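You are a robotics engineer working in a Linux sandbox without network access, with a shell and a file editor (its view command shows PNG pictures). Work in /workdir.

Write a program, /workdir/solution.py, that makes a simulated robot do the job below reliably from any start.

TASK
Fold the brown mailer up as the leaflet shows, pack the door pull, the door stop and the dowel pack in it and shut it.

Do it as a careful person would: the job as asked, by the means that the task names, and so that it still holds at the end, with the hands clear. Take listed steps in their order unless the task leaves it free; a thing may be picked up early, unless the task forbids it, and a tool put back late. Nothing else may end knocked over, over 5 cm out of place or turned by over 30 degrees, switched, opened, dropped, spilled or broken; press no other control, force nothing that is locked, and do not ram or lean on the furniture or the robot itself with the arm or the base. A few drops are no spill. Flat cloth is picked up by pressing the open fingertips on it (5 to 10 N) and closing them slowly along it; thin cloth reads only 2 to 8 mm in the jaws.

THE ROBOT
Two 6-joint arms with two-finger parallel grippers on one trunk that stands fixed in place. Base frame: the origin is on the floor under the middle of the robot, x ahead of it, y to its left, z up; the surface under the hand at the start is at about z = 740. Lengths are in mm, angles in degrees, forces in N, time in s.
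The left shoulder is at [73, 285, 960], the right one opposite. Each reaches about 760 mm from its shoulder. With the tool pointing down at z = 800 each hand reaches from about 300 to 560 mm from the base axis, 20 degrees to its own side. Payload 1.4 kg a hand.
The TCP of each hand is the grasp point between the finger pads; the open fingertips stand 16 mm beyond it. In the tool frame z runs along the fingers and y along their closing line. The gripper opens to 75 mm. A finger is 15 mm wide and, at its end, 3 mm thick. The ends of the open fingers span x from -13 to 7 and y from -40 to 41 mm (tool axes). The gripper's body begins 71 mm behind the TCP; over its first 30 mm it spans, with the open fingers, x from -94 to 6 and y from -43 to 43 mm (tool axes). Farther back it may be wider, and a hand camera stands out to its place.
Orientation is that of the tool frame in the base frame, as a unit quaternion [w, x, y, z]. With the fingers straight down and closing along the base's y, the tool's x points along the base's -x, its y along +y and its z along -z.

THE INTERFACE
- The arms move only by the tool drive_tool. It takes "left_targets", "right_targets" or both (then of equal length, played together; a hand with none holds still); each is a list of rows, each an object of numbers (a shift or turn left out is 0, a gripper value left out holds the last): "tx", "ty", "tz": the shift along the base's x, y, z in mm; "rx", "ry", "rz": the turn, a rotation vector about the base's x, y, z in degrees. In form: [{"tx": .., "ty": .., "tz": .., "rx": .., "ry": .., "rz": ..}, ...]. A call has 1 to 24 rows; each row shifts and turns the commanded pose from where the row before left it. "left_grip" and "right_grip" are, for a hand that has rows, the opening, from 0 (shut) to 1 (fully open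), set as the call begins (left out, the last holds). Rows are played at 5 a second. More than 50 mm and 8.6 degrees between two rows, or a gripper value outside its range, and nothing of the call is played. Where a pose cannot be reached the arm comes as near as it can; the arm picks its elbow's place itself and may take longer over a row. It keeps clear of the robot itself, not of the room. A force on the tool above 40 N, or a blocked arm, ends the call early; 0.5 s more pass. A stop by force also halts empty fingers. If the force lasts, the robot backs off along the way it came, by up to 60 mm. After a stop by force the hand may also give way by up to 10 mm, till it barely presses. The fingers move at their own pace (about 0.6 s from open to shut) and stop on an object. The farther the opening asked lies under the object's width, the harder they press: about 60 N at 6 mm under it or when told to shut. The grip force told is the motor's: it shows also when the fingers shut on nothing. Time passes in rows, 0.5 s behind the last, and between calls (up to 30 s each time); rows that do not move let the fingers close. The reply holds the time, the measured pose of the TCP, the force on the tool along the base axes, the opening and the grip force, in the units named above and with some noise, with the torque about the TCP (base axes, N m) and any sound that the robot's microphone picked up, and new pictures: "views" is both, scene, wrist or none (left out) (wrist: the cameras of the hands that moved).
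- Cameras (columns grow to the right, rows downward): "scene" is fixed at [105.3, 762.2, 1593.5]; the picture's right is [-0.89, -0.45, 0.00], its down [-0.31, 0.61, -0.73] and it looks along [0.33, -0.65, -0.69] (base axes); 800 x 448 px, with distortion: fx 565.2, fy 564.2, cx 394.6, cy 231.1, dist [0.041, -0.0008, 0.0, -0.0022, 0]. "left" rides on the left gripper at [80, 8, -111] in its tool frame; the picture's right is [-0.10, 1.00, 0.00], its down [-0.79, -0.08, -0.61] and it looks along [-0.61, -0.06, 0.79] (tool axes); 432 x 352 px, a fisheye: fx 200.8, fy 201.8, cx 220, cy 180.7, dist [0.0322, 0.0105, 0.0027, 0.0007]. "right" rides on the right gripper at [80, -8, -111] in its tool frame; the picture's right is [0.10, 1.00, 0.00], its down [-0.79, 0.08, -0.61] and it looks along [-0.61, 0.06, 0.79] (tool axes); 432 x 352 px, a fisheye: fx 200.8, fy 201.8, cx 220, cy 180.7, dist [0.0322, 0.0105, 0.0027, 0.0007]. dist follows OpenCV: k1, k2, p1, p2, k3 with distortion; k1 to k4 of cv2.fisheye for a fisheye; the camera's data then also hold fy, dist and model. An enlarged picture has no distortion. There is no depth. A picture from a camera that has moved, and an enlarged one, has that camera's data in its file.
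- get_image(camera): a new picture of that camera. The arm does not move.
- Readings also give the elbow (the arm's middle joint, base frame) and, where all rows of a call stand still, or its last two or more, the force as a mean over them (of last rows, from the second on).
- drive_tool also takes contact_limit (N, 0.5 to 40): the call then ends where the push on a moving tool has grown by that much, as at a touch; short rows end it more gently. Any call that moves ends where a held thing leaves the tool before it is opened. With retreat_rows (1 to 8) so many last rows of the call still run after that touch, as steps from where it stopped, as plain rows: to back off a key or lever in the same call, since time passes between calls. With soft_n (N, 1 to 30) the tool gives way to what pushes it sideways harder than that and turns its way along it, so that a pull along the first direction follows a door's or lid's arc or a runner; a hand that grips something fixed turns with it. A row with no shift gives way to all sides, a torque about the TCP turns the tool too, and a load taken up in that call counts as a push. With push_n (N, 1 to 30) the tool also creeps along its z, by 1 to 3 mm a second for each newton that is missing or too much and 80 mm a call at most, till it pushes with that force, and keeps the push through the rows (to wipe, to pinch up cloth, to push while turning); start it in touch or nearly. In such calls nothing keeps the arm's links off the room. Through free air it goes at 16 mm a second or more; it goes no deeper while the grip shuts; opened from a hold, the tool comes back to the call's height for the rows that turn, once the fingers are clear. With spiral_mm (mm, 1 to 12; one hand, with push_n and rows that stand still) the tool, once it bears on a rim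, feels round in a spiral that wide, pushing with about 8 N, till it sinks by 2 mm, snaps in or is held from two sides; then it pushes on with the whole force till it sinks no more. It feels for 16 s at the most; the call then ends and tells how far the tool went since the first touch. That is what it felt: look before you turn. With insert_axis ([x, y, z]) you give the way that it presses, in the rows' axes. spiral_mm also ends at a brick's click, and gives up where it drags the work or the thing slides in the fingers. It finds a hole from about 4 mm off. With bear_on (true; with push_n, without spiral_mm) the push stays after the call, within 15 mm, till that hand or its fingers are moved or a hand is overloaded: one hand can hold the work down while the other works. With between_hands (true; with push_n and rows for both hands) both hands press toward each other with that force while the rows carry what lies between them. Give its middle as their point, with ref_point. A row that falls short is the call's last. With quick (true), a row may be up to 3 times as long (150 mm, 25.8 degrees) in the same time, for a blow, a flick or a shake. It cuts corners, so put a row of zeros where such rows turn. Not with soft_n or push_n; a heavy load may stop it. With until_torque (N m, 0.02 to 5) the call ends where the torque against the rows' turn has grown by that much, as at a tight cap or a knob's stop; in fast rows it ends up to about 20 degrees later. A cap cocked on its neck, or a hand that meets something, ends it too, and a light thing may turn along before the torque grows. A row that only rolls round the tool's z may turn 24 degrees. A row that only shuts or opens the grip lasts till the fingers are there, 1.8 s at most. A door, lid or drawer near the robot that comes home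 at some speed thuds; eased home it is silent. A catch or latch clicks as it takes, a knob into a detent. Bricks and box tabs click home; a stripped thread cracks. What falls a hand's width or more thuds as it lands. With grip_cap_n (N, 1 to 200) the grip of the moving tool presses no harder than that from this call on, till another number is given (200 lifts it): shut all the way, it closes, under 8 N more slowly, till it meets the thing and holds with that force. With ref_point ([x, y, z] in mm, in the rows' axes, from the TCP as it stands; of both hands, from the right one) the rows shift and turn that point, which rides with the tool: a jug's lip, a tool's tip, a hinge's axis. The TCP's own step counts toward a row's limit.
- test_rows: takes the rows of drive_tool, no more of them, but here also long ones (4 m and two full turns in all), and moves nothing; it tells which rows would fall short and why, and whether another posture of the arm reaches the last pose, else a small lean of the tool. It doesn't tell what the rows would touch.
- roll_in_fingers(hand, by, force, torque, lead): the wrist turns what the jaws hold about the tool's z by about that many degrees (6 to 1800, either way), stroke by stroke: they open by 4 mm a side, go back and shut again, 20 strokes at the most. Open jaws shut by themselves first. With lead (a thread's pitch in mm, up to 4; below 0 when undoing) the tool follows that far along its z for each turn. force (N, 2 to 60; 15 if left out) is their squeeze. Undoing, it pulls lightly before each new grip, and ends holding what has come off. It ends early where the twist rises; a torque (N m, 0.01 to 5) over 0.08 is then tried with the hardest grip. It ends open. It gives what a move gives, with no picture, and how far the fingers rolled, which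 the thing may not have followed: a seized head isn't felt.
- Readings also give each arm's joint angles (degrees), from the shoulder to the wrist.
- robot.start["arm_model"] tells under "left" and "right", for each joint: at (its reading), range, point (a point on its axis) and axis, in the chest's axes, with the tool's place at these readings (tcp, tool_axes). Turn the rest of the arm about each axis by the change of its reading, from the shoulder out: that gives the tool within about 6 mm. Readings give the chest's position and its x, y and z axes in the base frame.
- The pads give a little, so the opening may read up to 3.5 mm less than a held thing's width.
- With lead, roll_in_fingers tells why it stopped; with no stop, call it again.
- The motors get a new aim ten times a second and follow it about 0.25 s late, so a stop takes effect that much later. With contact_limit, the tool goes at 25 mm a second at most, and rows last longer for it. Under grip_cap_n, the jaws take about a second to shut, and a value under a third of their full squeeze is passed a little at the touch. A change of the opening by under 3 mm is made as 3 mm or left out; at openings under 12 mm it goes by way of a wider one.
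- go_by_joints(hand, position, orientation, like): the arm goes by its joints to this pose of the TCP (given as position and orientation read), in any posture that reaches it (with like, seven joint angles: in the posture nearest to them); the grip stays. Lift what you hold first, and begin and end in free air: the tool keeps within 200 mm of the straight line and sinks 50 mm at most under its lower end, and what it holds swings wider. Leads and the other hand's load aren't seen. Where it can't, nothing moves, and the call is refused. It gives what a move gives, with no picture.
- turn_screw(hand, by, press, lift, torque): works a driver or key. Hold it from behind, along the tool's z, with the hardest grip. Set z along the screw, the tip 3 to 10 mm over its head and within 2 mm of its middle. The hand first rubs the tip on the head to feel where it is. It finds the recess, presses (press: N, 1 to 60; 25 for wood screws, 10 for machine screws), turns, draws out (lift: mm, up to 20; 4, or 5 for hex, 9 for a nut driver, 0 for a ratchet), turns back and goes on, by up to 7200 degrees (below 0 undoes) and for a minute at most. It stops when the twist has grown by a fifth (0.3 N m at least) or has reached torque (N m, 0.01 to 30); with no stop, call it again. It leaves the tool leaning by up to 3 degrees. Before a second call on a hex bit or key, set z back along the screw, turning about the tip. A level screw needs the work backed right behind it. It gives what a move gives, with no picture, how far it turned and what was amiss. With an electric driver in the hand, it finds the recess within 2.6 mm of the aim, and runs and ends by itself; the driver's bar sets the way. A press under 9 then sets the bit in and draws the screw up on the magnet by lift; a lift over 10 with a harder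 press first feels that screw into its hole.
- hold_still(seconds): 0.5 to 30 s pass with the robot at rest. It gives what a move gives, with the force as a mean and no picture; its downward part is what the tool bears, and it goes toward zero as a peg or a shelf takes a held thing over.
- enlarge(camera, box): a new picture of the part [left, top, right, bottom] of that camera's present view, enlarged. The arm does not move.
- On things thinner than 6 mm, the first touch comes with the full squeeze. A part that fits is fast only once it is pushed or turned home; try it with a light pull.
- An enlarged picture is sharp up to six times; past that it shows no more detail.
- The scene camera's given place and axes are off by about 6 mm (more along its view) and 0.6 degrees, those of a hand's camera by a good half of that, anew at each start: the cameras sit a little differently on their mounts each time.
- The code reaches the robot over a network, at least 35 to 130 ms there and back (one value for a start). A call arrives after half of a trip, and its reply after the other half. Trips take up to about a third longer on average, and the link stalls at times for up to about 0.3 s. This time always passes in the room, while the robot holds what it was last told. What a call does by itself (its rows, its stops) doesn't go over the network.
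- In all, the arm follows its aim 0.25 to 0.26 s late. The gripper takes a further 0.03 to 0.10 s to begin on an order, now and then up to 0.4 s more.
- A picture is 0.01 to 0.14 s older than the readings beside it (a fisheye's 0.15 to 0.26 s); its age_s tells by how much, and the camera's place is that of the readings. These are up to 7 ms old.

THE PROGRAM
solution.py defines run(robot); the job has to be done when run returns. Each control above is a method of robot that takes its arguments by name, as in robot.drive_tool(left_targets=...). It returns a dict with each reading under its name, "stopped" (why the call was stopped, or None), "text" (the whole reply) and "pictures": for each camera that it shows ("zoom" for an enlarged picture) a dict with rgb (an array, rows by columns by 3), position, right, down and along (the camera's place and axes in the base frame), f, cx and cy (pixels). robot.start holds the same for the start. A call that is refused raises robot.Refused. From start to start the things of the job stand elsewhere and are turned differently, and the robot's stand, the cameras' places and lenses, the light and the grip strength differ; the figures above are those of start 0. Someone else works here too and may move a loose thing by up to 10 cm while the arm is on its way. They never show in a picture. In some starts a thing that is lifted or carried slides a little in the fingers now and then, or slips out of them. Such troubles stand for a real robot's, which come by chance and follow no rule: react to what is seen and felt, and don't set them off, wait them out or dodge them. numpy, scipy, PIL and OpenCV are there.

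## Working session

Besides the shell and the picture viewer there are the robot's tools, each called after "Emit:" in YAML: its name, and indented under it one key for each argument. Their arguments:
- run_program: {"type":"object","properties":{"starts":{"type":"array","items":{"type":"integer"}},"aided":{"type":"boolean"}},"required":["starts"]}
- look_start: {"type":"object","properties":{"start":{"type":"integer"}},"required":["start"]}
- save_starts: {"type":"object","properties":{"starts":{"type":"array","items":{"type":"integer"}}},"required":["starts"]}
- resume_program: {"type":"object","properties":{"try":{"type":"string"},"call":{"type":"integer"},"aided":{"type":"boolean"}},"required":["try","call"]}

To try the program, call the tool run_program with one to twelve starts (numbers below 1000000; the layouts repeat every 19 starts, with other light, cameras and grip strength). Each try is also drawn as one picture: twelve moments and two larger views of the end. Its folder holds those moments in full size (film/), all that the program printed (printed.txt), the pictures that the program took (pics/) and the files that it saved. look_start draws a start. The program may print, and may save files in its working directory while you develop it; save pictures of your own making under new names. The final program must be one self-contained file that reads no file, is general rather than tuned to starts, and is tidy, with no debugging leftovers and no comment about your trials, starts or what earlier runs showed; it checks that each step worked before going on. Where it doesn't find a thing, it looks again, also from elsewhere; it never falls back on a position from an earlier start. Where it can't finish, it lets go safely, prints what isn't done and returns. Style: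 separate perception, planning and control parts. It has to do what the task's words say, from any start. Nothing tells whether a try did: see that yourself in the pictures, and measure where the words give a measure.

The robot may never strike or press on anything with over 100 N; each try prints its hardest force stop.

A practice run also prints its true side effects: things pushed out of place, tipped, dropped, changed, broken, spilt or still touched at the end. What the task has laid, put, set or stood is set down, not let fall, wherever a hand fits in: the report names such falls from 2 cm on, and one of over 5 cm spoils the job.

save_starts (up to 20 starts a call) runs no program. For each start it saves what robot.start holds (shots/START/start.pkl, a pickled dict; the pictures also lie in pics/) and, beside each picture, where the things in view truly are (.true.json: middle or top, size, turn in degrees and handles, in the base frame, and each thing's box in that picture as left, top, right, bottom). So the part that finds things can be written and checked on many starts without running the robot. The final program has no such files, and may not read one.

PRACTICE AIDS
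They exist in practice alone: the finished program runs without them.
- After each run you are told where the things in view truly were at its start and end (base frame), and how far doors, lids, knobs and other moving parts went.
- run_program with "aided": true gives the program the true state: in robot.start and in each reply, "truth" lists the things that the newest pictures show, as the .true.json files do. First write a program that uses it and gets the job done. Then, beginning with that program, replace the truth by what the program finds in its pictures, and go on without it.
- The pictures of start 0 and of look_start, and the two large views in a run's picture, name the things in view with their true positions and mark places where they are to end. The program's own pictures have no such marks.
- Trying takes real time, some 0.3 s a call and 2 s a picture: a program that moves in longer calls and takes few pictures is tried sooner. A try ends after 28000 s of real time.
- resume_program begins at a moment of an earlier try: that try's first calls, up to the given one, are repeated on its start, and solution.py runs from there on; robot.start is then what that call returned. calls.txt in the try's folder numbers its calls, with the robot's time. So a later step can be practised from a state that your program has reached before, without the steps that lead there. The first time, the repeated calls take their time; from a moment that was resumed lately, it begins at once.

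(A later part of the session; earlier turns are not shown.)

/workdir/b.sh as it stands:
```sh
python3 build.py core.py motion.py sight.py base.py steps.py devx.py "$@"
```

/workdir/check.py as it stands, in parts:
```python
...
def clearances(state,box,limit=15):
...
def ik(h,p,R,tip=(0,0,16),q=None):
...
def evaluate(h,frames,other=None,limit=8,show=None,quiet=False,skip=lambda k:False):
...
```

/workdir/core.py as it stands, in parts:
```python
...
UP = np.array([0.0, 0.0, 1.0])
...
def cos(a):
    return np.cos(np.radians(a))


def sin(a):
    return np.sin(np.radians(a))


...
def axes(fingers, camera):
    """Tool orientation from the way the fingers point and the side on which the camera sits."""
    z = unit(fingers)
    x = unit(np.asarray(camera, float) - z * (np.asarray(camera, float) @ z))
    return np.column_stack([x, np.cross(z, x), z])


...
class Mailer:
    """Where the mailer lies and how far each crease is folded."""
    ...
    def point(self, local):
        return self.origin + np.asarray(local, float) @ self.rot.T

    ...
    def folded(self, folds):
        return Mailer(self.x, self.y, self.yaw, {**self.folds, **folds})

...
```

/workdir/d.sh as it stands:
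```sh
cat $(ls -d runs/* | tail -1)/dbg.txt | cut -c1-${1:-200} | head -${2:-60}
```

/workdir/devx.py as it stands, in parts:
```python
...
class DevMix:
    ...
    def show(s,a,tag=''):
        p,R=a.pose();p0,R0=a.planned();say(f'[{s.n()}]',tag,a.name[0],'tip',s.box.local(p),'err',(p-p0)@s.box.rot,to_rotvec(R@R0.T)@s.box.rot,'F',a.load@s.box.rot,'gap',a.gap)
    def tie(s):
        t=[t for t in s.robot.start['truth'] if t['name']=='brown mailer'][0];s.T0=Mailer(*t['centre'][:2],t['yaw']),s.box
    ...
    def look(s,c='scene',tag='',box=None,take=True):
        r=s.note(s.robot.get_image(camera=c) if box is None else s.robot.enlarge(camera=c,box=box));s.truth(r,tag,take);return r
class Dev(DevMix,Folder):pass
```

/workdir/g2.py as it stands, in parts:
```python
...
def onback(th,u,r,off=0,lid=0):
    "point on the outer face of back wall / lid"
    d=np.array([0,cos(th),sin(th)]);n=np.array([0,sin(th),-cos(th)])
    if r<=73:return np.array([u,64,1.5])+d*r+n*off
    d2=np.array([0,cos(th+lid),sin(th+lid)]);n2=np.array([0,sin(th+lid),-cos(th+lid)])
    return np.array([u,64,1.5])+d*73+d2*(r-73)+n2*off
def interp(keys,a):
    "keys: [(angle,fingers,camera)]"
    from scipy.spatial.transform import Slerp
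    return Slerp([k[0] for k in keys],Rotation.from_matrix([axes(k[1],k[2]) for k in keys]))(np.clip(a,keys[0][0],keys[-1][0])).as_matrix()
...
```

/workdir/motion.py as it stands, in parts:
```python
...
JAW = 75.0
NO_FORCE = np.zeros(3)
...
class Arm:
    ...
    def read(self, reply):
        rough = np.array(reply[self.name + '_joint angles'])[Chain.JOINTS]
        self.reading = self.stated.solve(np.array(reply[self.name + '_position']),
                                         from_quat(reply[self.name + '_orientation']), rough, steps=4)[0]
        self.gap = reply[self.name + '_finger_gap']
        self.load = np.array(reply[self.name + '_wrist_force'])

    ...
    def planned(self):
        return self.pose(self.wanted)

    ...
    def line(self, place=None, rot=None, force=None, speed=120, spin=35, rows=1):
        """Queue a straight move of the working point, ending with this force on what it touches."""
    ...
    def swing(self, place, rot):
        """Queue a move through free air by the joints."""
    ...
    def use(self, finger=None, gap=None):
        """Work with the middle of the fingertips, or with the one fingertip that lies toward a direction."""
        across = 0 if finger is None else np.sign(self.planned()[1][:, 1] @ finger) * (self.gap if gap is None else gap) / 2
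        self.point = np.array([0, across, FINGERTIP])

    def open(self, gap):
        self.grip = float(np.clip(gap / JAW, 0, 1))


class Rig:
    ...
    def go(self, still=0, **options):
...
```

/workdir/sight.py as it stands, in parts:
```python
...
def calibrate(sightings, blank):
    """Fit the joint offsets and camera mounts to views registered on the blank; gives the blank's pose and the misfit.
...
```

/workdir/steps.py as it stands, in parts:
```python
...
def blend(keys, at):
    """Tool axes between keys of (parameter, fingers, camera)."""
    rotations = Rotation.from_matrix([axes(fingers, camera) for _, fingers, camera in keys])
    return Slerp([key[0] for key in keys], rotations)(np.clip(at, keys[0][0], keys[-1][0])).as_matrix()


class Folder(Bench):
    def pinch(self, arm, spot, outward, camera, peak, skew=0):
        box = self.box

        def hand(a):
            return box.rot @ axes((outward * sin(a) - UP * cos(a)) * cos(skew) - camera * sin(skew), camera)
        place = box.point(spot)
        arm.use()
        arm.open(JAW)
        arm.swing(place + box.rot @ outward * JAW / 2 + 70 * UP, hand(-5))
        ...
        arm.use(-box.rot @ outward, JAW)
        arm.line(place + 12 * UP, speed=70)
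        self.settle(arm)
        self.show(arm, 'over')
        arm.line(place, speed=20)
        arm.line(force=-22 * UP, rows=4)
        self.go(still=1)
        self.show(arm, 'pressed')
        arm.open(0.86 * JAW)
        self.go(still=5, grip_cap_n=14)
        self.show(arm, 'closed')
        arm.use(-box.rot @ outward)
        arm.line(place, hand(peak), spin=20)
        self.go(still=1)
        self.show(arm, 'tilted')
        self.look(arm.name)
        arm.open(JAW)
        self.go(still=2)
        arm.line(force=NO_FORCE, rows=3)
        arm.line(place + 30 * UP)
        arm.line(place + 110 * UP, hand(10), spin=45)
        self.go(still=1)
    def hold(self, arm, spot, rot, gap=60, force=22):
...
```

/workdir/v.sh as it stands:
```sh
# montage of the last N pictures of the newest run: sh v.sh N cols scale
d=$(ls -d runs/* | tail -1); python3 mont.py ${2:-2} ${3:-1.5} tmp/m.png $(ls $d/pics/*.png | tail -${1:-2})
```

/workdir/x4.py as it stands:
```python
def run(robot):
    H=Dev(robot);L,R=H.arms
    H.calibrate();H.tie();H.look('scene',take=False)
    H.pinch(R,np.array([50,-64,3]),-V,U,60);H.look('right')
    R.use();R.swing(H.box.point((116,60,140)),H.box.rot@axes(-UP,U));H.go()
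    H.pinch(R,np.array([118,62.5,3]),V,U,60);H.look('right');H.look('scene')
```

View /workdir/tmp/m.png

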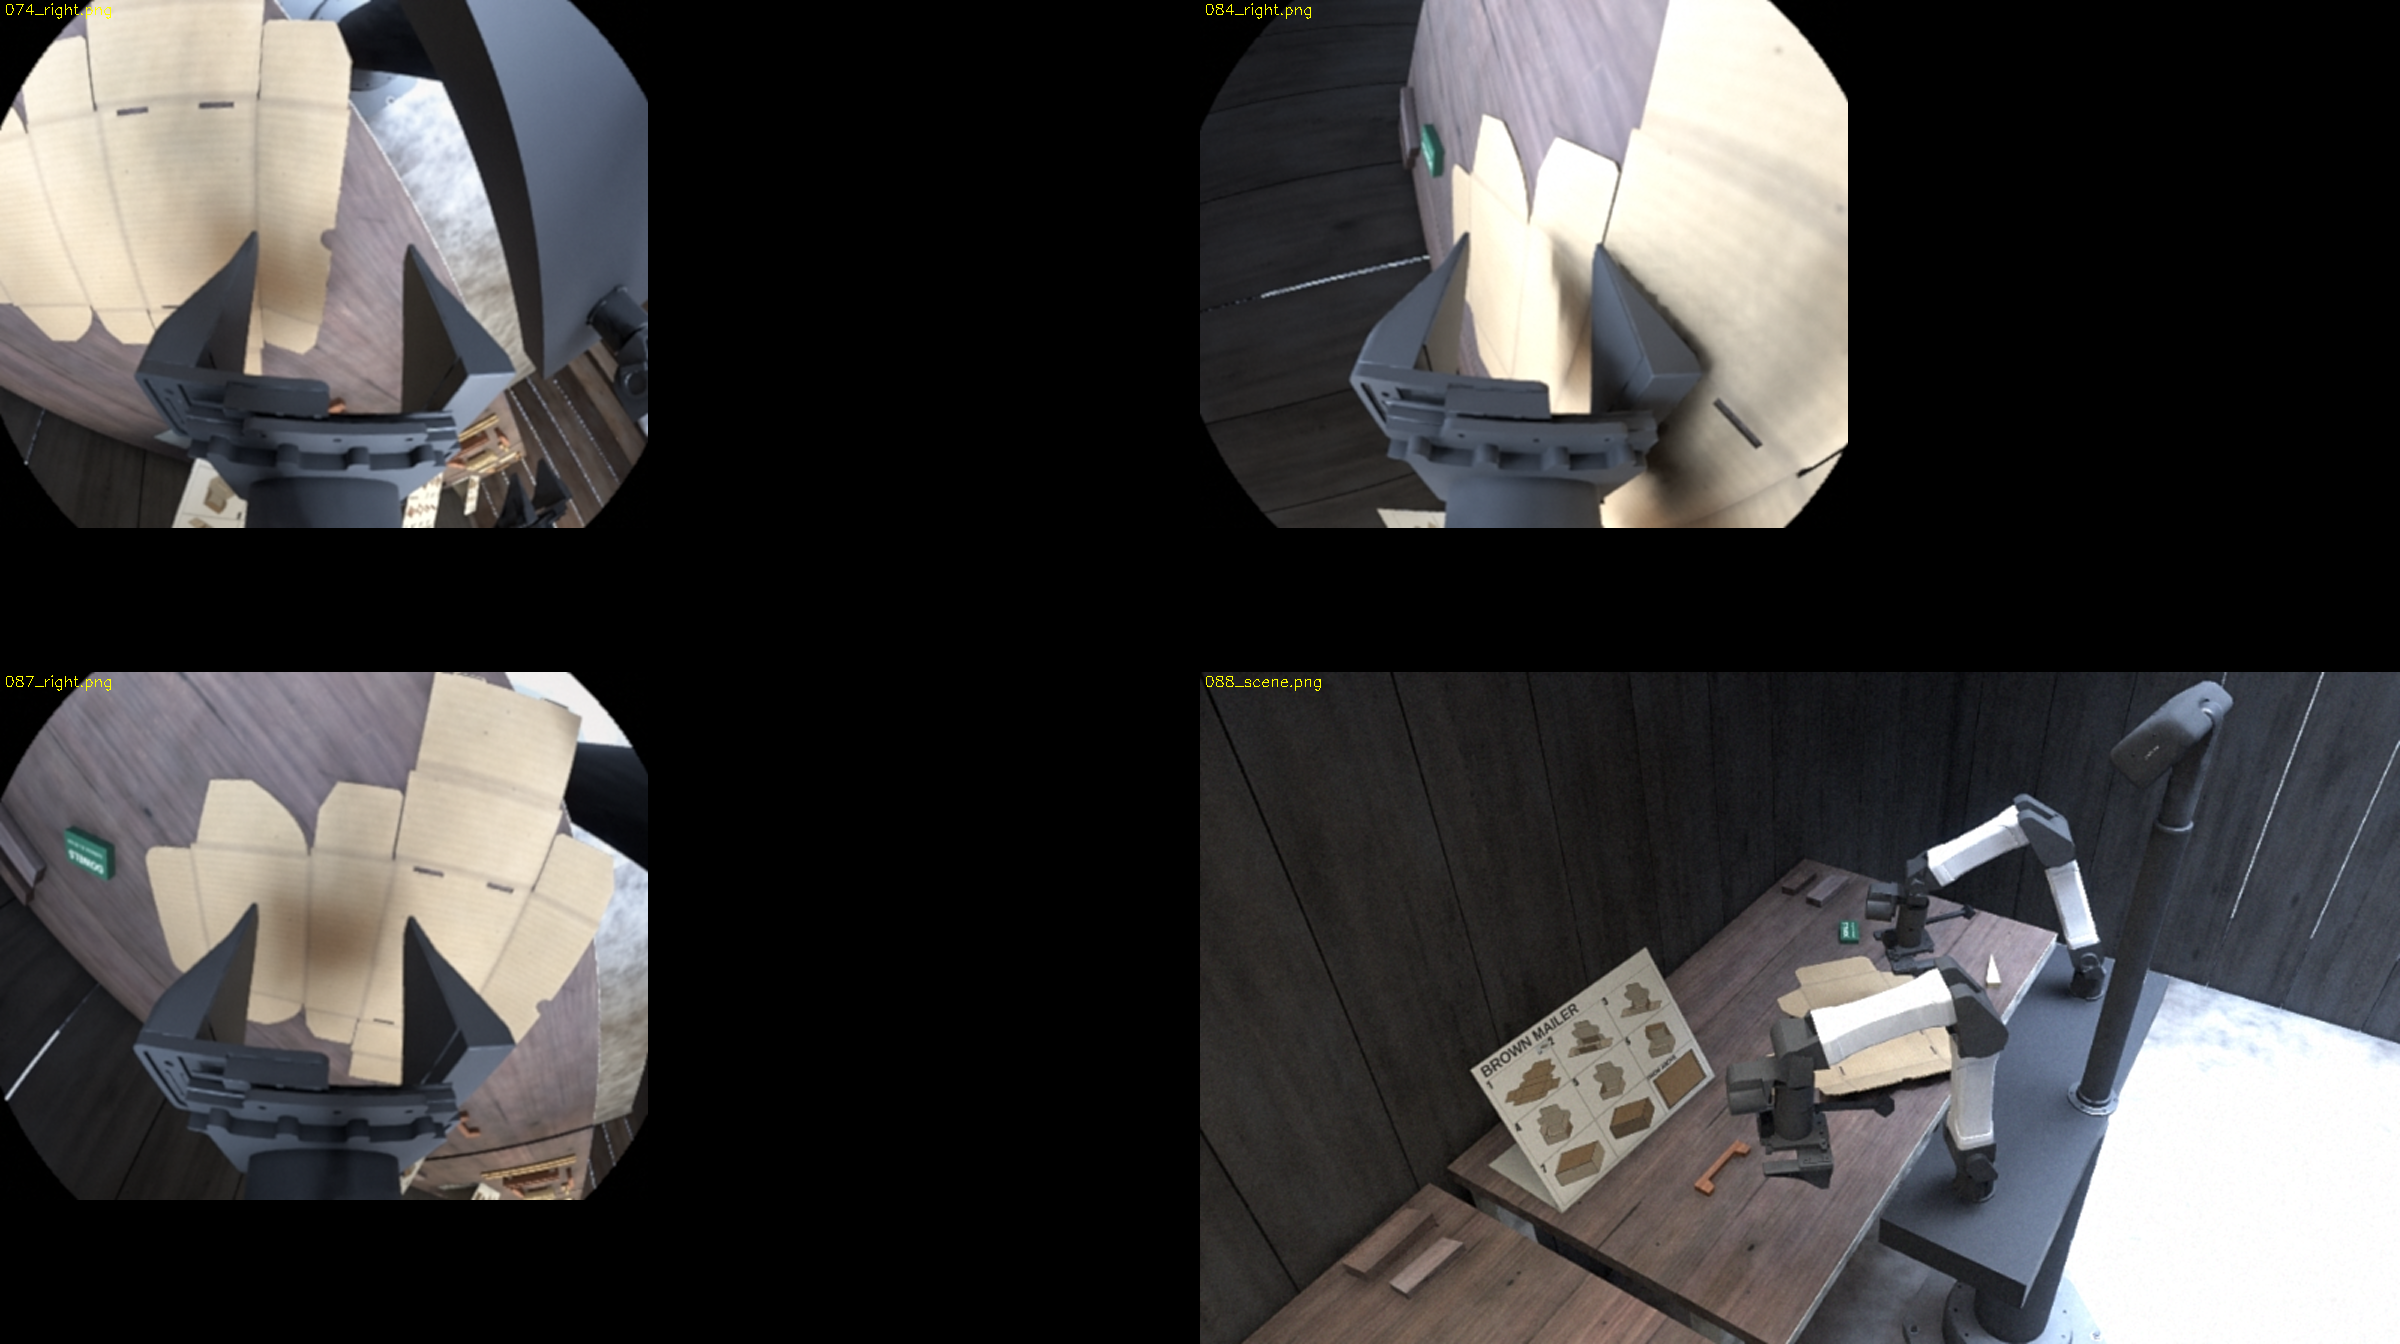

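```bash
cd /workdir && python3 - <<'EOF'
s=open('steps.py').read()
s=s.replace("def pinch(self, arm, spot, outward, camera, peak, skew=0):","def pinch(self, arm, spot, outward, camera, peak, skew=0, shut=0.86):")
s=s.replace("arm.open(0.86 * JAW)","arm.open(shut * JAW)")
s=s.replace("""        arm.line(place, hand(peak), spin=20)
""","""        if shut<.8:
            self.look(arm.name);arm.line(place, hand(15), spin=20);self.go(still=1);self.show(arm);self.look(arm.name)
        arm.line(place, hand(peak), spin=20)
""")
open('steps.py','w').write(s)
EOF
sed -i 's/V,U,60);H.look(.right.);H.look(.scene.)/V,U,60,shut=.72);H.look("right")/' x4.py; tail -1 x4.py
sh b.sh x4.py 032_start13:62; cat runs/032_start13/calls.txt | tail -14 | head -8; cat mont.py
```

```text
    H.pinch(R,np.array([118,62.5,3]),V,U,60,shut=.72);H.look("right")
56 121.9 s drive_tool
57 122.0 s get_image
58 124.3 s drive_tool
59 126.0 s drive_tool
60 128.0 s drive_tool
61 129.2 s drive_tool
62 131.4 s drive_tool
63 133.4 s drive_tool
import sys,cv2,numpy as np
def mont(files,cols,out,scale=1.0,labels=None):
    ims=[cv2.imread(f) if isinstance(f,str) else f for f in files]
    ims=[cv2.resize(i,None,fx=scale,fy=scale,interpolation=cv2.INTER_AREA if scale<1 else cv2.INTER_CUBIC) for i in ims]
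    h=max(i.shape[0] for i in ims);w=max(i.shape[1] for i in ims)
    rows=(len(ims)+cols-1)//cols
    M=np.zeros((rows*h,cols*w,3),np.uint8)
    for k,i in enumerate(ims):
        r,c=divmod(k,cols);M[r*h:r*h+i.shape[0],c*w:c*w+i.shape[1]]=i
        t=labels[k] if labels else (files[k].split('/')[-1] if isinstance(files[k],str) else str(k))
        cv2.putText(M,str(t),(c*w+4,r*h+14),cv2.FONT_HERSHEY_SIMPLEX,0.5,(0,255,255),1)
    cv2.imwrite(out,M)
if __name__=='__main__':
    mont(sys.argv[4:],int(sys.argv[1]),sys.argv[3],float(sys.argv[2]))
```

Emit:
resume_program:
  try: "032_start13"
  call: 62
  aided: true

```text
start 13: the program ran to its end; ended at 150 s after 9 calls; force stops 0; side effects: none; picture: runs/033_start13/film.png
truly, at the start (base frame, mm): brown mailer middle [391.0, -43.0, 741.0], turned -131.0 degrees; door pull middle [493.0, 400.0, 748.0], turned -93.0 degrees; brown mailer inside top [394.0, -46.0, 743.0], turned -131.0 degrees; door stop middle [296.0, -409.0, 748.0], turned -58.0 degrees; dowel pack middle [652.0, -384.0, 748.0], turned -60.0 degrees; brown mailer front wall middle [315.0, 23.0, 741.0], turned to 0.0 degrees (shut 90.0, open 0.0); brown mailer right front ear middle [228.0, -78.0, 741.0], turned to -0.0 degrees (shut 90.0, open 0.0); brown mailer right wall top middle [268.0, -182.0, 741.0], turned to 0.0 degrees (shut 90.0, open 0.0); brown mailer right outer wall middle [295.0, -152.0, 741.0], turned to 0.0 degrees (shut 90.0, open 0.0); brown mailer right inner wall middle [242.0, -211.0, 741.0], turned to 0.0 degrees (shut 90.0, open 0.0); brown mailer left front ear middle [405.0, 123.0, 741.0], turned to -0.0 degrees (shut 90.0, open 0.0); brown mailer right back ear middle [377.0, -209.0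, 741.0], turned to 0.0 degrees (shut 90.0, open 0.0); brown mailer left outer wall middle [486.0, 66.0, 741.0], turned to 0.0 degrees (shut 90.0, open 0.0); brown mailer back wall middle [466.0, -109.0, 741.0], turned to -0.0 degrees (shut 90.0, open 0.0); brown mailer right lid wing middle [458.0, -268.0, 741.0], turned to 0.0 degrees (shut 90.0, open 0.0); brown mailer left wall top middle [513.0, 96.0, 741.0], turned to 0.0 degrees (shut 90.0, open 0.0)
truly, at the end (base frame, mm): brown mailer middle [393.0, -45.0, 760.0], turned -131.0 degrees; door pull middle [493.0, 400.0, 748.0], turned -93.0 degrees; door stop middle [296.0, -409.0, 748.0], turned -58.0 degrees; dowel pack middle [652.0, -384.0, 748.0], turned -60.0 degrees; brown mailer right back ear middle [378.0, -210.0, 742.0], turned to -0.4 degrees (shut 90.0, open 0.0); brown mailer right outer wall middle [298.0, -155.0, 760.0], turned to 0.0 degrees (shut 90.0, open 0.0); brown mailer right wall top middle [272.0, -185.0, 760.0], turned to 0.0 degrees (shut 90.0, open 0.0); brown mailer right lid wing middle [460.0, -269.0, 742.0], turned to 0.0 degrees (shut 90.0, open 0.0); brown mailer right inner wall middle [246.0, -214.0, 760.0], turned to 0.0 degrees (shut 90.0, open 0.0); brown mailer back wall middle [467.0, -110.0, 742.0], turned to 17.4 degrees (shut 90.0, open 0.0); brown mailer right front ear middle [240.0, -90.0, 803.0], turned to -0.0 degrees (shut 90.0, open 0.0); brown mailer lid middle [541.0, -175.0, 742.0], turned to -1.1 degrees (shut 90.0, open 0.0); brown mailer front wall middle [327.0, 12.0, 804.0], turned to 27.8 degrees (shut 90.0, open 0.0); brown mailer tuck flap middle [613.0, -237.0, 742.0], turned to 0.0 degrees (shut 90.0, open 0.0); brown mailer left back ear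 middle [554.0, -8.0, 742.0], turned to 0.0 degrees (shut 90.0, open 0.0); brown mailer left lid wing middle [623.0, -81.0, 742.0], turned to 0.0 degrees (shut 90.0, open 0.0)
truly, parts that move: brown mailer front wall turns from 90 (shut) to 0 (open) degrees: 0 at the start, 0 to 28 on the way, 27.8 at the end; brown mailer right front ear turns from 90 (shut) to 0 (open) degrees: -0 at the start, -0 to -0 on the way, -0 at the end; brown mailer right wall top turns from 90 (shut) to 0 (open) degrees: 0 at the start, 0 to 0 on the way, 0 at the end; brown mailer right outer wall turns from 90 (shut) to 0 (open) degrees: 0 at the start, 0 to 0 on the way, 0 at the end; brown mailer right inner wall turns from 90 (shut) to 0 (open) degrees: 0 at the start, 0 to 0 on the way, 0 at the end; brown mailer left front ear turns from 90 (shut) to 0 (open) degrees: -0 at the start, -0 to -0 on the way, 0 at the end; brown mailer right back ear turns from 90 (shut) to 0 (open) degrees: 0 at the start, -8.4 to 0 on the way, -0.4 at the end; brown mailer left outer wall turns from 90 (shut) to 0 (open) degrees: 0 at the start, 0 to 0 on the way, 0 at the end
```

```bash
cd /workdir && sh d.sh 260; sh v.sh 4 4 0.9
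```

```text
--- live after call 62
[62] pressed r tip [122.1  61.8  -0.3] err [ 4.1 -0.6 -3.3] [ 1.6 -1.2  0.5] F [ 0.6 -6.7 23.8] gap 74.2
[63] closed r tip [122.1  66.5  -1.7] err [ 4.1  4.  -4.7] [ 2.6 -1.2  0.6] F [ 1.3 -3.5 23.9] gap 62.5
[64]  TRUTH 390 -45 z742 yaw -131.5 tilt 0 front=28
[65]  r tip [120.8  67.2   0.6] err [ 3.7  6.8 -2.4] [0.6 0.1 0.2] F [ 0.1  4.9 17.7] gap 62.4
[66]  TRUTH 390 -45 z742 yaw -131.5 tilt 0 back=18 front=28 Rbe=-1
[67] tilted r tip [120.7  64.1   3.3] err [3.5 3.7 0.3] [ 0.3 -0.5 -0.8] F [ 3.   3.4 25.5] gap 62.3
[68]  TRUTH 390 -45 z742 yaw -131.5 tilt 0 back=63 front=28 Rbe=-8
[71]  TRUTH 392 -46 z760 yaw -131.5 tilt 17 back=17 front=28 lid=-1
```

View /workdir/tmp/m.png

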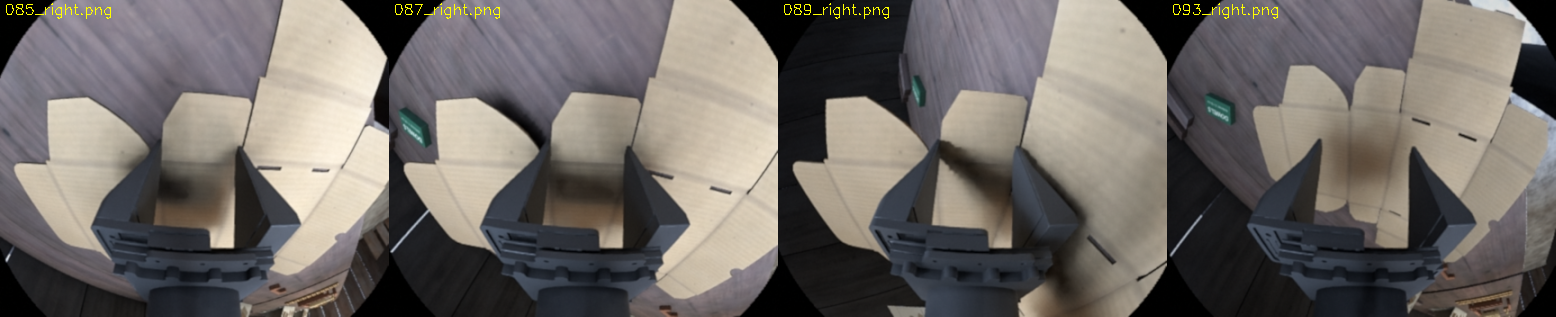

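```bash
cd /workdir
cat > g3.py <<'EOF'
from g2 import *
keys=[(17,(-.9,-.1,-.42),(0,-1,.1)),(45,(-.9,-.25,-.3),(0,-.7,.7)),(70,(-.8,-.45,-.35),(0,-.9,.45)),(110,(-.5,-.5,-.7),(0,-1,-.1)),(160,(-.2,-.1,-1),(0,-1,0))]
for b in(Mailer(390,-44,-131.5,{'front':27}),Mailer(400,-20,-125,{'front':27})):
  hq,e=ik('left',b.point((-225,-20,3)),b.rot@axes((0,sin(20),-cos(20)),(0,-1,0)));print('holder',hq,e)
  A=list(range(17,166,10))
  fr=[(b.point(onback(a,65,np.interp(a,[42,63,85,110],[208,125,95,60]),np.interp(a,[17,45,70],[24,12,8]))),b.rot@interp(keys,a),(0,0,16),0,b.folded({'back':a})) for a in A]
  q=evaluate('right',fr,{'left':(hq,60)},show=[0,4,7,14] if b.x==390 else None)[3]
  print(np.array(q)[::2])
EOF
python3 g3.py
```

```text
holder [ 18.3  52.1  80.7  28.7  82.3 -21.9] 0.005632353555498551
miss 0.0 margin 18 J5@3 r/f+/tuck -1@1 | r/f-/tuck 3@2 | r/f-/lid 3@3 | r/f+/lid 3@3 | r/f-/right wing 4@3 | r/f+/right wing 7@4 | r/plate/right wing 8@3
[[-17.4  57.3  95.4  -6.1  30.2  45.2]
 [-17.1  48.5  99.4   5.1  23.   65.1]
 [-11.7  41.6 113.2   4.1  20.4  64.2]
 [ -5.6  40.4 112.5  18.7  25.2  44.2]
 [  0.8  38.9 110.7  27.   36.9  36.4]
 [  6.8  36.8 111.1  27.9  49.5  37.9]
 [ 13.9  30.7 116.9  23.6  63.7  51. ]
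 [ 21.7  29.5 117.6  24.7  78.   62.7]]
holder [ 14.4  47.6  89.4  24.1  83.1 -19.4] 0.00122273836631617
miss 0.0 margin 18 J5@4 r/f+/tuck -1@1 | r/f-/tuck 3@2 | r/f-/lid 3@3 | r/f+/lid 3@3 | r/f-/right wing 4@3 | r/f+/right wing 7@4 | r/plate/right wing 8@3
[[-11.3  64.2  79.5   3.6  30.   44.4]
 [-11.1  55.8  84.   14.2  22.8  64. ]
 [ -6.2  48.1  99.2  14.3  20.   61.3]
 [ -0.8  47.3  98.3  29.7  25.   40.1]
 [  4.9  45.9  97.   36.9  36.8  32.4]
 [ 10.3  43.5  98.3  36.5  49.3  34. ]
 [ 16.6  36.8 105.9  30.4  63.2  46.8]
 [ 23.6  34.9 108.   29.7  77.4  58.1]]
```

View /workdir/tmp/m.png

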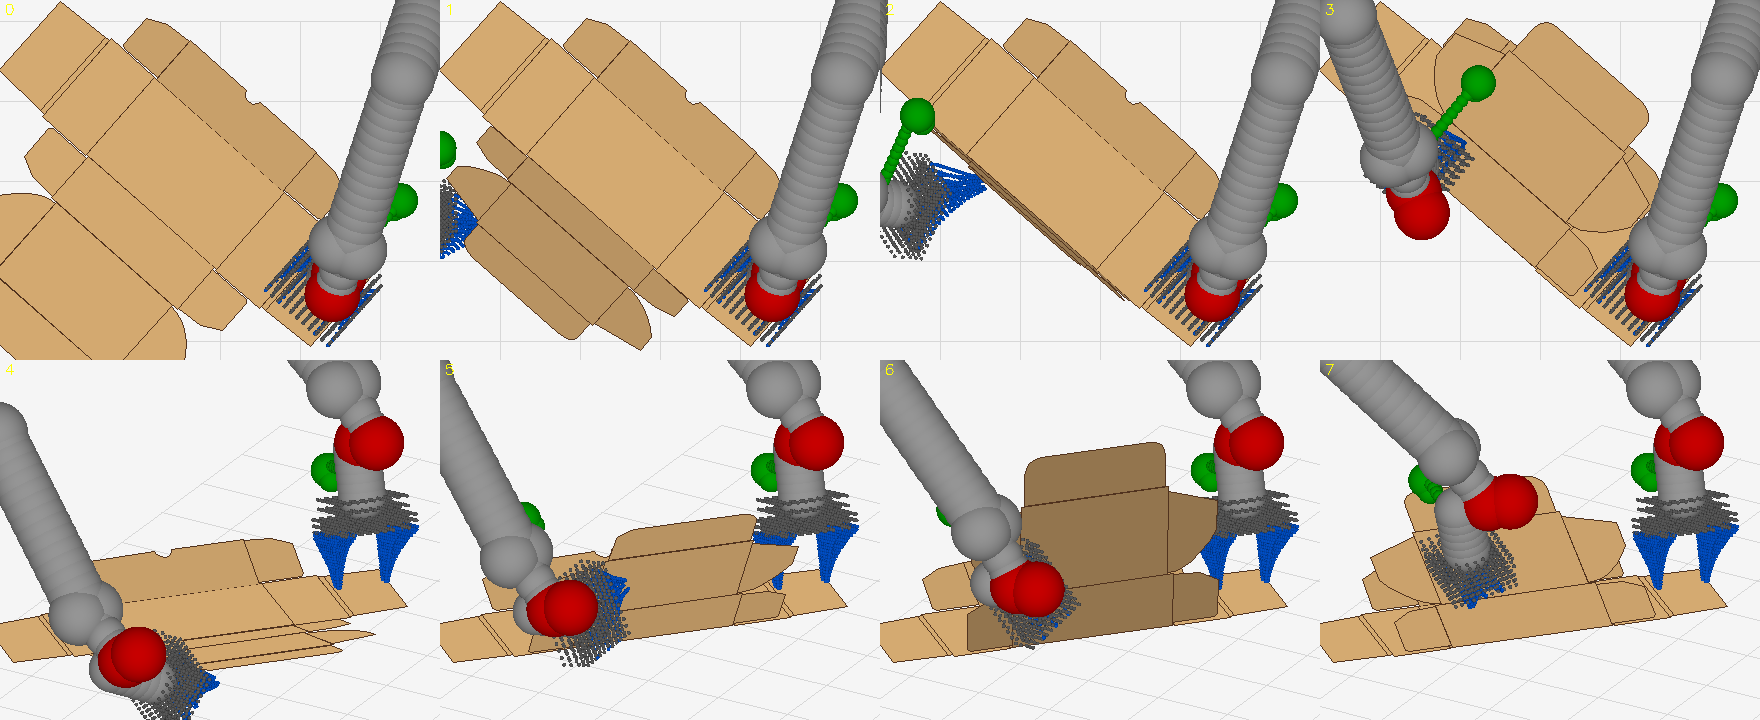

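```bash
cd /workdir && cat > x4.py <<'EOF'
def onback(th,u,r,off=0):
    return np.array([u,64,1.5])+np.array([0,cos(th),sin(th)])*r+np.array([0,sin(th),-cos(th)])*off
def run(robot):
    H=Dev(robot);L,R=H.arms
    H.calibrate();H.tie();H.look('scene',take=False)
    H.pinch(R,np.array([50,-64,3]),-V,U,60);H.look('right')
    R.use();R.swing(H.box.point((116,60,140)),H.box.rot@axes(-UP,U));H.go()
    H.pinch(R,np.array([118,62.5,3]),V,U,60,shut=.72);H.look("right",take=False)
    b=H.box
    H.hold(L,(-228,-15,3),axes((0,sin(15),-cos(15)),-V),gap=55,force=25);H.show(L);H.look('right');b=H.box
    keys=[(17,(-.9,-.1,-.42),(0,-1,.1)),(45,(-.9,-.25,-.3),(0,-.7,.7)),(70,(-.8,-.45,-.35),(0,-.9,.45)),(110,(-.5,-.5,-.7),(0,-1,-.1)),(160,(-.2,-.1,-1),(0,-1,0))]
    P=lambda a,u=65:(b.point(onback(a,u,np.interp(a,[42,63,85,110],[208,125,95,60]),np.interp(a,[17,45,70],[24,12,8]))),b.rot@blend(keys,a))
    R.use();R.open(0);p,r=P(17,135);R.swing(p+120*UP,r);R.line(p);R.line(*P(17),speed=60);H.go(still=1,grip_cap_n=200);H.show(R);H.look('right')
    a0=17
    for top in(47,67,92,122,162):
        for a in range(a0+5,top+1,5):
            R.line(*P(a),force=b.rot@np.array([0,-sin(a),cos(a)])*np.interp(a,[40,110],[1,3]))
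        a0=top;H.go(still=1);H.show(R,top);H.look('right',take=False)
    H.show(L)
    for a in range(157,70,-10):R.line(b.point(onback(a,65,60,8)),b.rot@blend(keys,a),force=NO_FORCE)
    R.line(R.planned()[0]+b.rot@np.array([120,40,60]));H.go(still=1);H.look('right');H.look('left')
EOF
sh b.sh x4.py 033_start13:71
```

```text
(no output)
```

Emit:
resume_program:
  try: "033_start13"
  call: 71
  aided: true

```text
start 13: the program ran to its end; ended at 184 s after 19 calls; force stops 0; side effects: fittings right inner is still touched; fittings left inner is still touched; picture: runs/034_start13/film.png
truly, at the start (base frame, mm): brown mailer middle [391.0, -43.0, 741.0], turned -131.0 degrees; door pull middle [493.0, 400.0, 748.0], turned -93.0 degrees; brown mailer inside top [394.0, -46.0, 743.0], turned -131.0 degrees; door stop middle [296.0, -409.0, 748.0], turned -58.0 degrees; dowel pack middle [652.0, -384.0, 748.0], turned -60.0 degrees; brown mailer front wall middle [315.0, 23.0, 741.0], turned to 0.0 degrees (shut 90.0, open 0.0); brown mailer right front ear middle [228.0, -78.0, 741.0], turned to -0.0 degrees (shut 90.0, open 0.0); brown mailer right wall top middle [268.0, -182.0, 741.0], turned to 0.0 degrees (shut 90.0, open 0.0); brown mailer right outer wall middle [295.0, -152.0, 741.0], turned to 0.0 degrees (shut 90.0, open 0.0); brown mailer right inner wall middle [242.0, -211.0, 741.0], turned to 0.0 degrees (shut 90.0, open 0.0); brown mailer left front ear middle [405.0, 123.0, 741.0], turned to -0.0 degrees (shut 90.0, open 0.0); brown mailer right back ear middle [377.0, -209.0, 741.0], turned to 0.0 degrees (shut 90.0, open 0.0); brown mailer left outer wall middle [486.0, 66.0, 741.0], turned to 0.0 degrees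 (shut 90.0, open 0.0); brown mailer back wall middle [466.0, -109.0, 741.0], turned to -0.0 degrees (shut 90.0, open 0.0); brown mailer right lid wing middle [458.0, -268.0, 741.0], turned to 0.0 degrees (shut 90.0, open 0.0); brown mailer left wall top middle [513.0, 96.0, 741.0], turned to 0.0 degrees (shut 90.0, open 0.0)
truly, at the end (base frame, mm): brown mailer middle [378.0, -27.0, 780.0], turned -136.0 degrees; door pull middle [493.0, 400.0, 748.0], turned -93.0 degrees; brown mailer inside top [381.0, -30.0, 782.0], turned -136.0 degrees; door stop middle [296.0, -409.0, 748.0], turned -58.0 degrees; brown mailer left inner wall middle [535.0, 127.0, 741.0], turned to 5.2 degrees (shut 90.0, open 0.0); brown mailer left wall top middle [507.0, 99.0, 742.0], turned to 5.3 degrees (shut 90.0, open 0.0); brown mailer left outer wall middle [479.0, 72.0, 749.0], turned to 2.8 degrees (shut 90.0, open 0.0); brown mailer right lid wing middle [426.0, -222.0, 889.0], turned to 1.4 degrees (shut 90.0, open 0.0); brown mailer right back ear middle [353.0, -181.0, 832.0], turned to 1.1 degrees (shut 90.0, open 0.0); brown mailer left front ear middle [407.0, 134.0, 765.0], turned to 0.0 degrees (shut 90.0, open 0.0); brown mailer left back ear middle [539.0, 2.0, 770.0], turned to 1.2 degrees (shut 90.0, open 0.0); brown mailer right inner wall middle [224.0, -178.0, 840.0], turned to 2.1 degrees (shut 90.0, open 0.0); brown mailer right wall top middle [250.0, -152.0, 827.0], turned to 2.4 degrees (shut 90.0, open 0.0); brown mailer right outer wall middle [278.0, -126.0, 815.0], turned to 2.8 degrees (shut 90.0, open 0.0); brown mailer lid middle [512.0, -138.0, 859.0], turned to 0.5 degrees (shut 90.0, open 0.0); brown mailer left lid wing middle [599.0, -53.0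, 831.0], turned to 0.0 degrees (shut 90.0, open 0.0)
truly, parts that move: brown mailer front wall turns from 90 (shut) to 0 (open) degrees: 0 at the start, 0 to 28 on the way, 27.7 at the end; brown mailer right front ear turns from 90 (shut) to 0 (open) degrees: -0 at the start, -0 to -0 on the way, -0 at the end; brown mailer right wall top turns from 90 (shut) to 0 (open) degrees: 0 at the start, 0 to 2.4 on the way, 2.4 at the end; brown mailer right outer wall turns from 90 (shut) to 0 (open) degrees: 0 at the start, -0.7 to 2.8 on the way, 2.8 at the end; brown mailer right inner wall turns from 90 (shut) to 0 (open) degrees: 0 at the start, 0 to 2.1 on the way, 2.1 at the end; brown mailer left front ear turns from 90 (shut) to 0 (open) degrees: -0 at the start, -0 to -0 on the way, 0 at the end; brown mailer right back ear turns from 90 (shut) to 0 (open) degrees: 0 at the start, -8.4 to 11.5 on the way, 1.1 at the end; brown mailer left outer wall turns from 90 (shut) to 0 (open) degrees: 0 at the start, 0 to 2.8 on the way, 2.8 at the end
```

```bash
cd /workdir && sh d.sh 260; sh v.sh 8 4 0.8
```

```text
--- live after call 71
[71]  TRUTH 392 -46 z760 yaw -131.5 tilt 17 back=17 front=28 lid=-1
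[73]  l tip [-224.1  -19.2   -5. ] err [ 3.9 -4.2 -8. ] [-1.  -0.7 -0.3] F [ 0.4 -1.7 27.4] gap 55.0
[74]  TRUTH 390 -44 z742 yaw -131.5 tilt 0 back=18 lid=-1
[76]  r tip [ 64.7 267.2  39.9] err [-0.3 -2.7  0.5] [0.1 0.  0.2] F [ 1.8 -2.2  1.6] gap 0.0
[77]  TRUTH 390 -44 z742 yaw -131.5 tilt 0 back=19 front=28 lid=-1
[78] 47 r tip [ 66.7 197.1 130.6] err [ 1.6 -3.8 -0.6] [-0.4 -0.2  0.2] F [ 0.5  4.2 -1.7] gap 0.0
[79]  TRUTH 390 -44 z742 yaw -131.5 tilt 0 back=44 lid=4
[80] 67 r tip [ 65.5 116.8 108.7] err [ 0.5 -1.7  0.5] [-0.6  0.2 -0.2] F [ 0.1 -1.5  0.3] gap 0.0
[81]  TRUTH 393 -39 z790 yaw -131.5 tilt 16 back=41 Lbe=1 Linner=7 Louter=2 Ltop=7
[82] 92 r tip [67.3 64.1 87. ] err [ 2.3 -4.9  0.1] [-1.6 -0.4 -0.1] F [ 0.3  1.2 -1.6] gap 0.0
[83]  TRUTH 393 -33 z805 yaw -132.5 tilt 21 back=38 Lbe=1 Linner=9 Louter=3 Ltop=9 Rbe=12 Rwing=1
[84] 122 r tip [76.7 41.1 58. ] err [11.7  2.1  1.4] [-0.8 -0.5 -0.1] F [5.7 7.9 2.6] gap 0.0
[85]  TRUTH 381 -30 z790 yaw -135.5 tilt 16 back=67 Lbe=-1 Linner=6 Louter=2 Ltop=8 Rbe=2 Rwing=1
[86] 162 r tip [84.5 39.6 23.1] err [19.5 30.2 -4.5] [ 4.5 -2.8 -0.9] F [12.7  8.9  6.8] gap 0.0
[87]  TRUTH 377 -28 z783 yaw -136.5 tilt 14 back=91 Lbe=-2 Linner=3 Louter=2 Ltop=9 Rbe=1 Rinner=2 Rtop=2
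[87]  l tip [-223.5  -21.2   -5.2] err [ 3.8 -6.9 -8.2] [-1.7 -0.5 -3.1] F [-1.9 -1.4 28.4] gap 54.9
[89]  TRUTH 377 -28 z780 yaw -136.5 tilt 13 Lbe=1 Linner=5 Louter=3 Ltop=5 Rbe=1 Rinner=2 Router=3 Rtop=2 Rwing=1
[90]  TRUTH 377 -28 z780 yaw -136.5 tilt 13 Lbe=1 Linner=5 Louter=3 Ltop=5 Rbe=1 Rinner=2 Router=3 Rtop=2 Rwing=1
```

View /workdir/tmp/m.png

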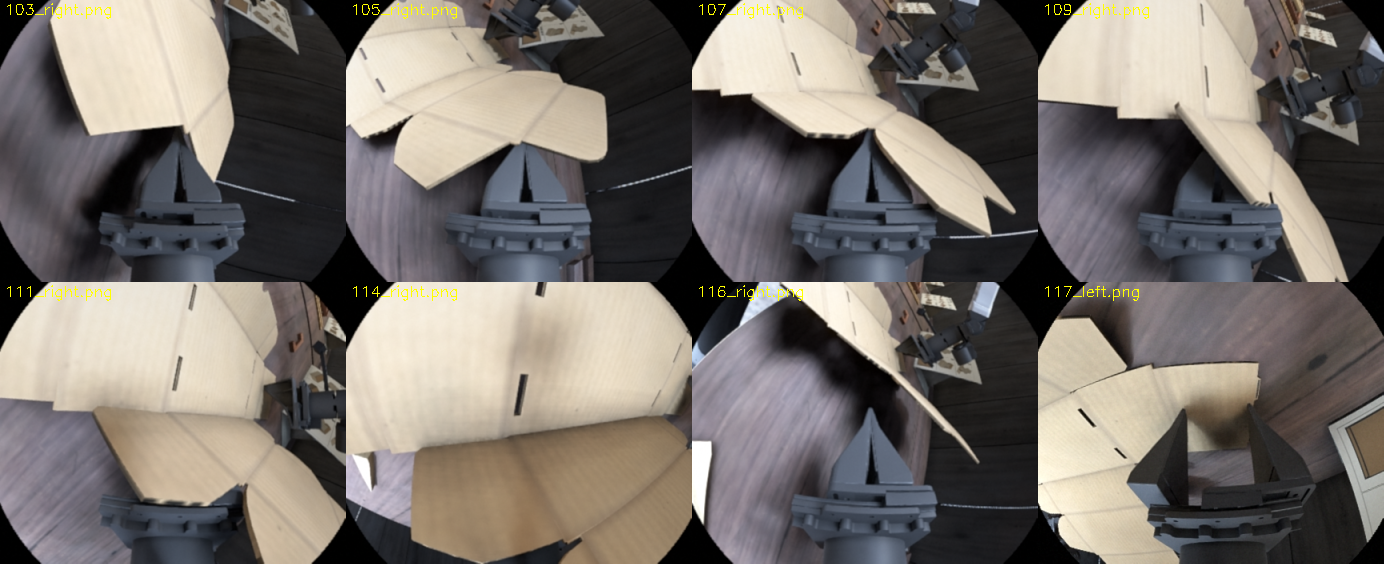

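```bash
cd /workdir
cat > g4.py <<'EOF'
from g2 import *
def dirn(az,el): return np.array([cos(az)*cos(el),sin(az)*cos(el),-sin(el)])
def onfront(th,u,r,off=0):
    p=onback(th,u,r,off);p[1]*=-1;return p
if __name__=='__main__':
 for b in(Mailer(390,-44,-131.5,{'front':27}),Mailer(440,-20,-125,{'front':27})):
  for az,el in((45,45),(65,45),(45,55),(80,50)):
   for s in(1,-1):
    R=b.rot@axes(dirn(az,el),s*dirn(az+90,0));hq,e=ik('left',b.point((-70,-35,3)),R);o=[]
    for a in(130,140,150,160):
        c=clearances({'left':(hq,0)},b.folded({'back':a}),0);c={k:v for k,v in c.items() if not k[1].startswith('tip')}
        o.append(f'{a}:'+','.join(f'{k[1]}/{k[2]}' for k in c if a==130 or 'front' not in k[2] and k[2] not in('table','base')))
    print(az,el,s,hq,round(e,1),' '.join(o)[:210])
EOF
python3 g4.py
```

```text
45 45 1 [  32.4   39.5  136.   -34.8   59.1 -118. ] 54.5 130:plate/front 140:J4/tuck,J5/tuck 150:plate/lid,plate/tuck,motor/lid,motor/tuck,cam/left wing,J5/tuck 160:f+/lid,f-/lid,plate/lid,plate/tuck,plate/left wing,motor/lid,motor/tuck
45 45 -1 [ 19.5  49.1 104.3   5.2  49.4  31. ] 0.0 130:plate/left wing 140:f-/left wing,plate/left wing,motor/left wing 150:f+/left wing,f-/left wing,plate/lid,plate/left wing,motor/left wing 160:f+/left wing,f-/lid,f-/left wing,plate/left wing,cam/tuck
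65 45 1 [  33.    37.9  137.7  -35.4   67.  -115.1] 0.0 130:f-/front,plate/front 140:J4/tuck,J5/tuck 150:plate/lid,plate/tuck,plate/left wing,motor/lid,motor/tuck,J5/tuck 160:f+/lid,f+/left wing,f-/lid,f-/left wing,plate/lid,plate/tuck,plate/left wing,motor/lid,moto
65 45 -1 [ 21.4  42.9 122.  -20.1  59.9  54.6] 0.0 130:plate/front 140:plate/left wing 150:f-/left wing,plate/lid,plate/left wing,motor/left wing 160:f+/lid,f+/left wing,f-/lid,f-/left wing,plate/lid,plate/left wing,motor/left wing,cam/tuck
45 55 1 [  36.8   35.1  129.9  -15.8   69.3 -118. ] 59.6 130:cam/left wing,J4/tuck,J5/tuck 140:plate/lid,motor/tuck,cam/left wing,J4/tuck,J5/tuck 150:f+/lid,plate/lid,plate/tuck,motor/lid,motor/tuck,J5/tuck 160:f+/lid,f-/lid,plate/lid,plate/tuck,plate/left wing,motor
45 55 -1 [22.6 47.8 99.6 15.5 59.  30.9] 0.0 130:plate/left wing,motor/left wing 140:f-/left wing,plate/lid,plate/left wing,motor/left wing 150:f+/left wing,f-/lid,f-/left wing,plate/lid,plate/left wing,motor/left wing,cam/tuck 160:f+/lid,f+/left wing,f-/
80 50 1 [ 40.   36.  135.6 -31.1  82.7 -98.8] 0.0 130:plate/front 140:plate/lid,J4/tuck,J5/tuck 150:plate/lid,plate/tuck,motor/lid,motor/tuck,cam/tuck,J5/tuck 160:f+/lid,f-/lid,plate/lid,plate/tuck,motor/lid,motor/tuck
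80 50 -1 [ 25.6  38.8 127.7 -23.5  73.7  69.6] 0.0 130: 140:plate/lid,plate/left wing 150:f-/lid,f-/left wing,plate/lid,plate/left wing,motor/lid,motor/left wing,cam/tuck 160:f+/lid,f+/left wing,f-/lid,f-/left wing,plate/lid,plate/tuck,plate/left wing,motor/lef
45 45 1 [  26.6   41.1  131.1  -31.5   59.1 -118. ] 51.3 130:plate/front 140:J4/tuck,J5/tuck 150:plate/lid,plate/tuck,plate/left wing,motor/lid,motor/tuck,cam/left wing,J5/tuck 160:f+/lid,f-/lid,plate/lid,plate/tuck,plate/left wing,motor/lid,motor/tuck
45 45 -1 [14.7 51.3 99.5  6.5 50.  33. ] 0.0 130:plate/left wing 140:f-/left wing,plate/left wing,motor/left wing 150:f+/left wing,f-/left wing,plate/lid,plate/left wing,motor/left wing 160:f+/left wing,f-/lid,f-/left wing,plate/left wing,cam/tuck
65 45 1 [  27.9   39.5  133.   -32.9   67.9 -113.9] 0.0 130:f-/front,plate/front 140:J4/tuck,J5/tuck 150:plate/lid,plate/tuck,plate/left wing,motor/lid,motor/tuck,J5/tuck 160:f+/lid,f+/left wing,f-/lid,f-/left wing,plate/lid,plate/tuck,plate/left wing,motor/lid,moto
65 45 -1 [ 16.6  44.9 117.5 -18.4  60.9  56.2] 0.0 130:plate/front 140:plate/left wing 150:f-/left wing,plate/lid,plate/left wing,motor/left wing 160:f+/lid,f+/left wing,f-/lid,f-/left wing,plate/lid,plate/left wing,motor/left wing,cam/tuck
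45 55 1 [  30.9   37.5  124.8  -13.    69.1 -118. ] 56.9 130:cam/left wing,J4/tuck,J5/tuck 140:plate/lid,motor/tuck,cam/left wing,J4/tuck,J5/tuck 150:f+/lid,plate/lid,plate/tuck,motor/lid,motor/tuck,J5/tuck 160:f+/lid,f-/lid,plate/lid,plate/tuck,plate/left wing,motor
45 55 -1 [17.6 50.5 94.2 17.3 59.4 32.5] 0.0 130:plate/left wing,motor/left wing 140:f-/left wing,plate/lid,plate/left wing,motor/left wing 150:f+/left wing,f-/lid,f-/left wing,plate/lid,plate/left wing,motor/left wing,cam/tuck 160:f+/lid,f+/left wing,f-/
80 50 1 [ 34.5  38.  130.6 -28.1  83.3 -98.1] 0.0 130:plate/front 140:plate/lid,J4/tuck,J5/tuck 150:plate/lid,plate/tuck,motor/lid,motor/tuck,cam/tuck,J5/tuck 160:f+/lid,f-/lid,plate/lid,plate/tuck,motor/lid,motor/tuck
80 50 -1 [ 20.7  40.8 123.  -21.2  74.7  71. ] 0.0 130: 140:plate/lid,plate/left wing 150:f-/lid,f-/left wing,plate/lid,plate/left wing,motor/lid,motor/left wing,cam/tuck 160:f+/lid,f+/left wing,f-/lid,f-/left wing,plate/lid,plate/tuck,plate/left wing,motor/lef
```

```bash
cd /workdir && cat > g5.py <<'EOF'
from g4 import *
for b in(Mailer(390,-44,-131.5,{'back':85}),Mailer(440,-20,-125,{'back':85}),Mailer(400,-20,-125,{'back':85})):
  R=b.rot@axes(dirn(150,62),U:=np.array([1,0,0]));hq,e=ik('right',b.point((80,36,3)),R);print('holder',hq,e)
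  keys=[(28,dirn(80,42),(1,0,0)),(90,dirn(70,50),(1,0,0)),(165,dirn(50,58),(1,-1,0))]
  A=list(range(28,169,10))
  fr=[(b.point(onfront(a,-65,np.interp(a,[28,60,120],[58,58,55]),np.interp(a,[28,70,150],[12,6,2]))),b.rot@interp(keys,a),(0,0,16),0,b.folded({'front':a})) for a in A]
  q=evaluate('left',fr,{'right':(hq,0)},show=[0,5,10,14] if b.x==390 else None)[3]
  print(np.array(q)[::4])
EOF
python3 g5.py
```

```text
holder [ 35.9  25.3 135.4  -7.6  98.1 -17.7] 0.0017515441817171342
miss 0.0 margin 4 J3@0 r/plate/right front ear -1@10 | r/plate/front -1@10 | l/f-/front 0@0 | l/f+/front 7@0
[[ 19.   33.2 154.1 -50.4  66.5  73.6]
 [ 20.5  23.6 141.8 -21.8  65.9  73.1]
 [ 22.4  30.  123.   -2.8  64.4  63.7]
 [ 24.6  42.1 102.2  13.2  63.6  43. ]]
holder [ 32.3  33.4 120.5  -1.8  93.4 -26.7] 0.045796021838907325
miss 0.0 margin 8 J3@0 r/plate/right front ear -1@10 | r/plate/front -1@10 | l/f-/front 0@0 | l/f+/front 7@0
[[ 15.2  34.1 150.3 -48.4  68.3  75.8]
 [ 16.3  25.9 137.8 -20.9  67.2  75. ]
 [ 17.7  32.5 118.5  -1.6  65.3  65.3]
 [ 19.5  45.   96.8  15.1  64.1  44.5]]
holder [ 36.   28.7 129.3  -5.6  95.2 -23.4] 0.001554012222795229
miss 4.5 margin 0 J3@0 l/f-/front -1@0 | r/plate/right front ear -1@10 | r/plate/front -1@10 | l/f+/front 5@0
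[[ 17.6  32.8 158.  -54.7  69.6  77.3]
 [ 18.7  21.  147.4 -26.3  68.7  77.1]
 [ 19.7  26.8 129.   -7.1  66.4  67.3]
 [ 21.4  38.8 108.9   8.4  64.9  46.4]]
```

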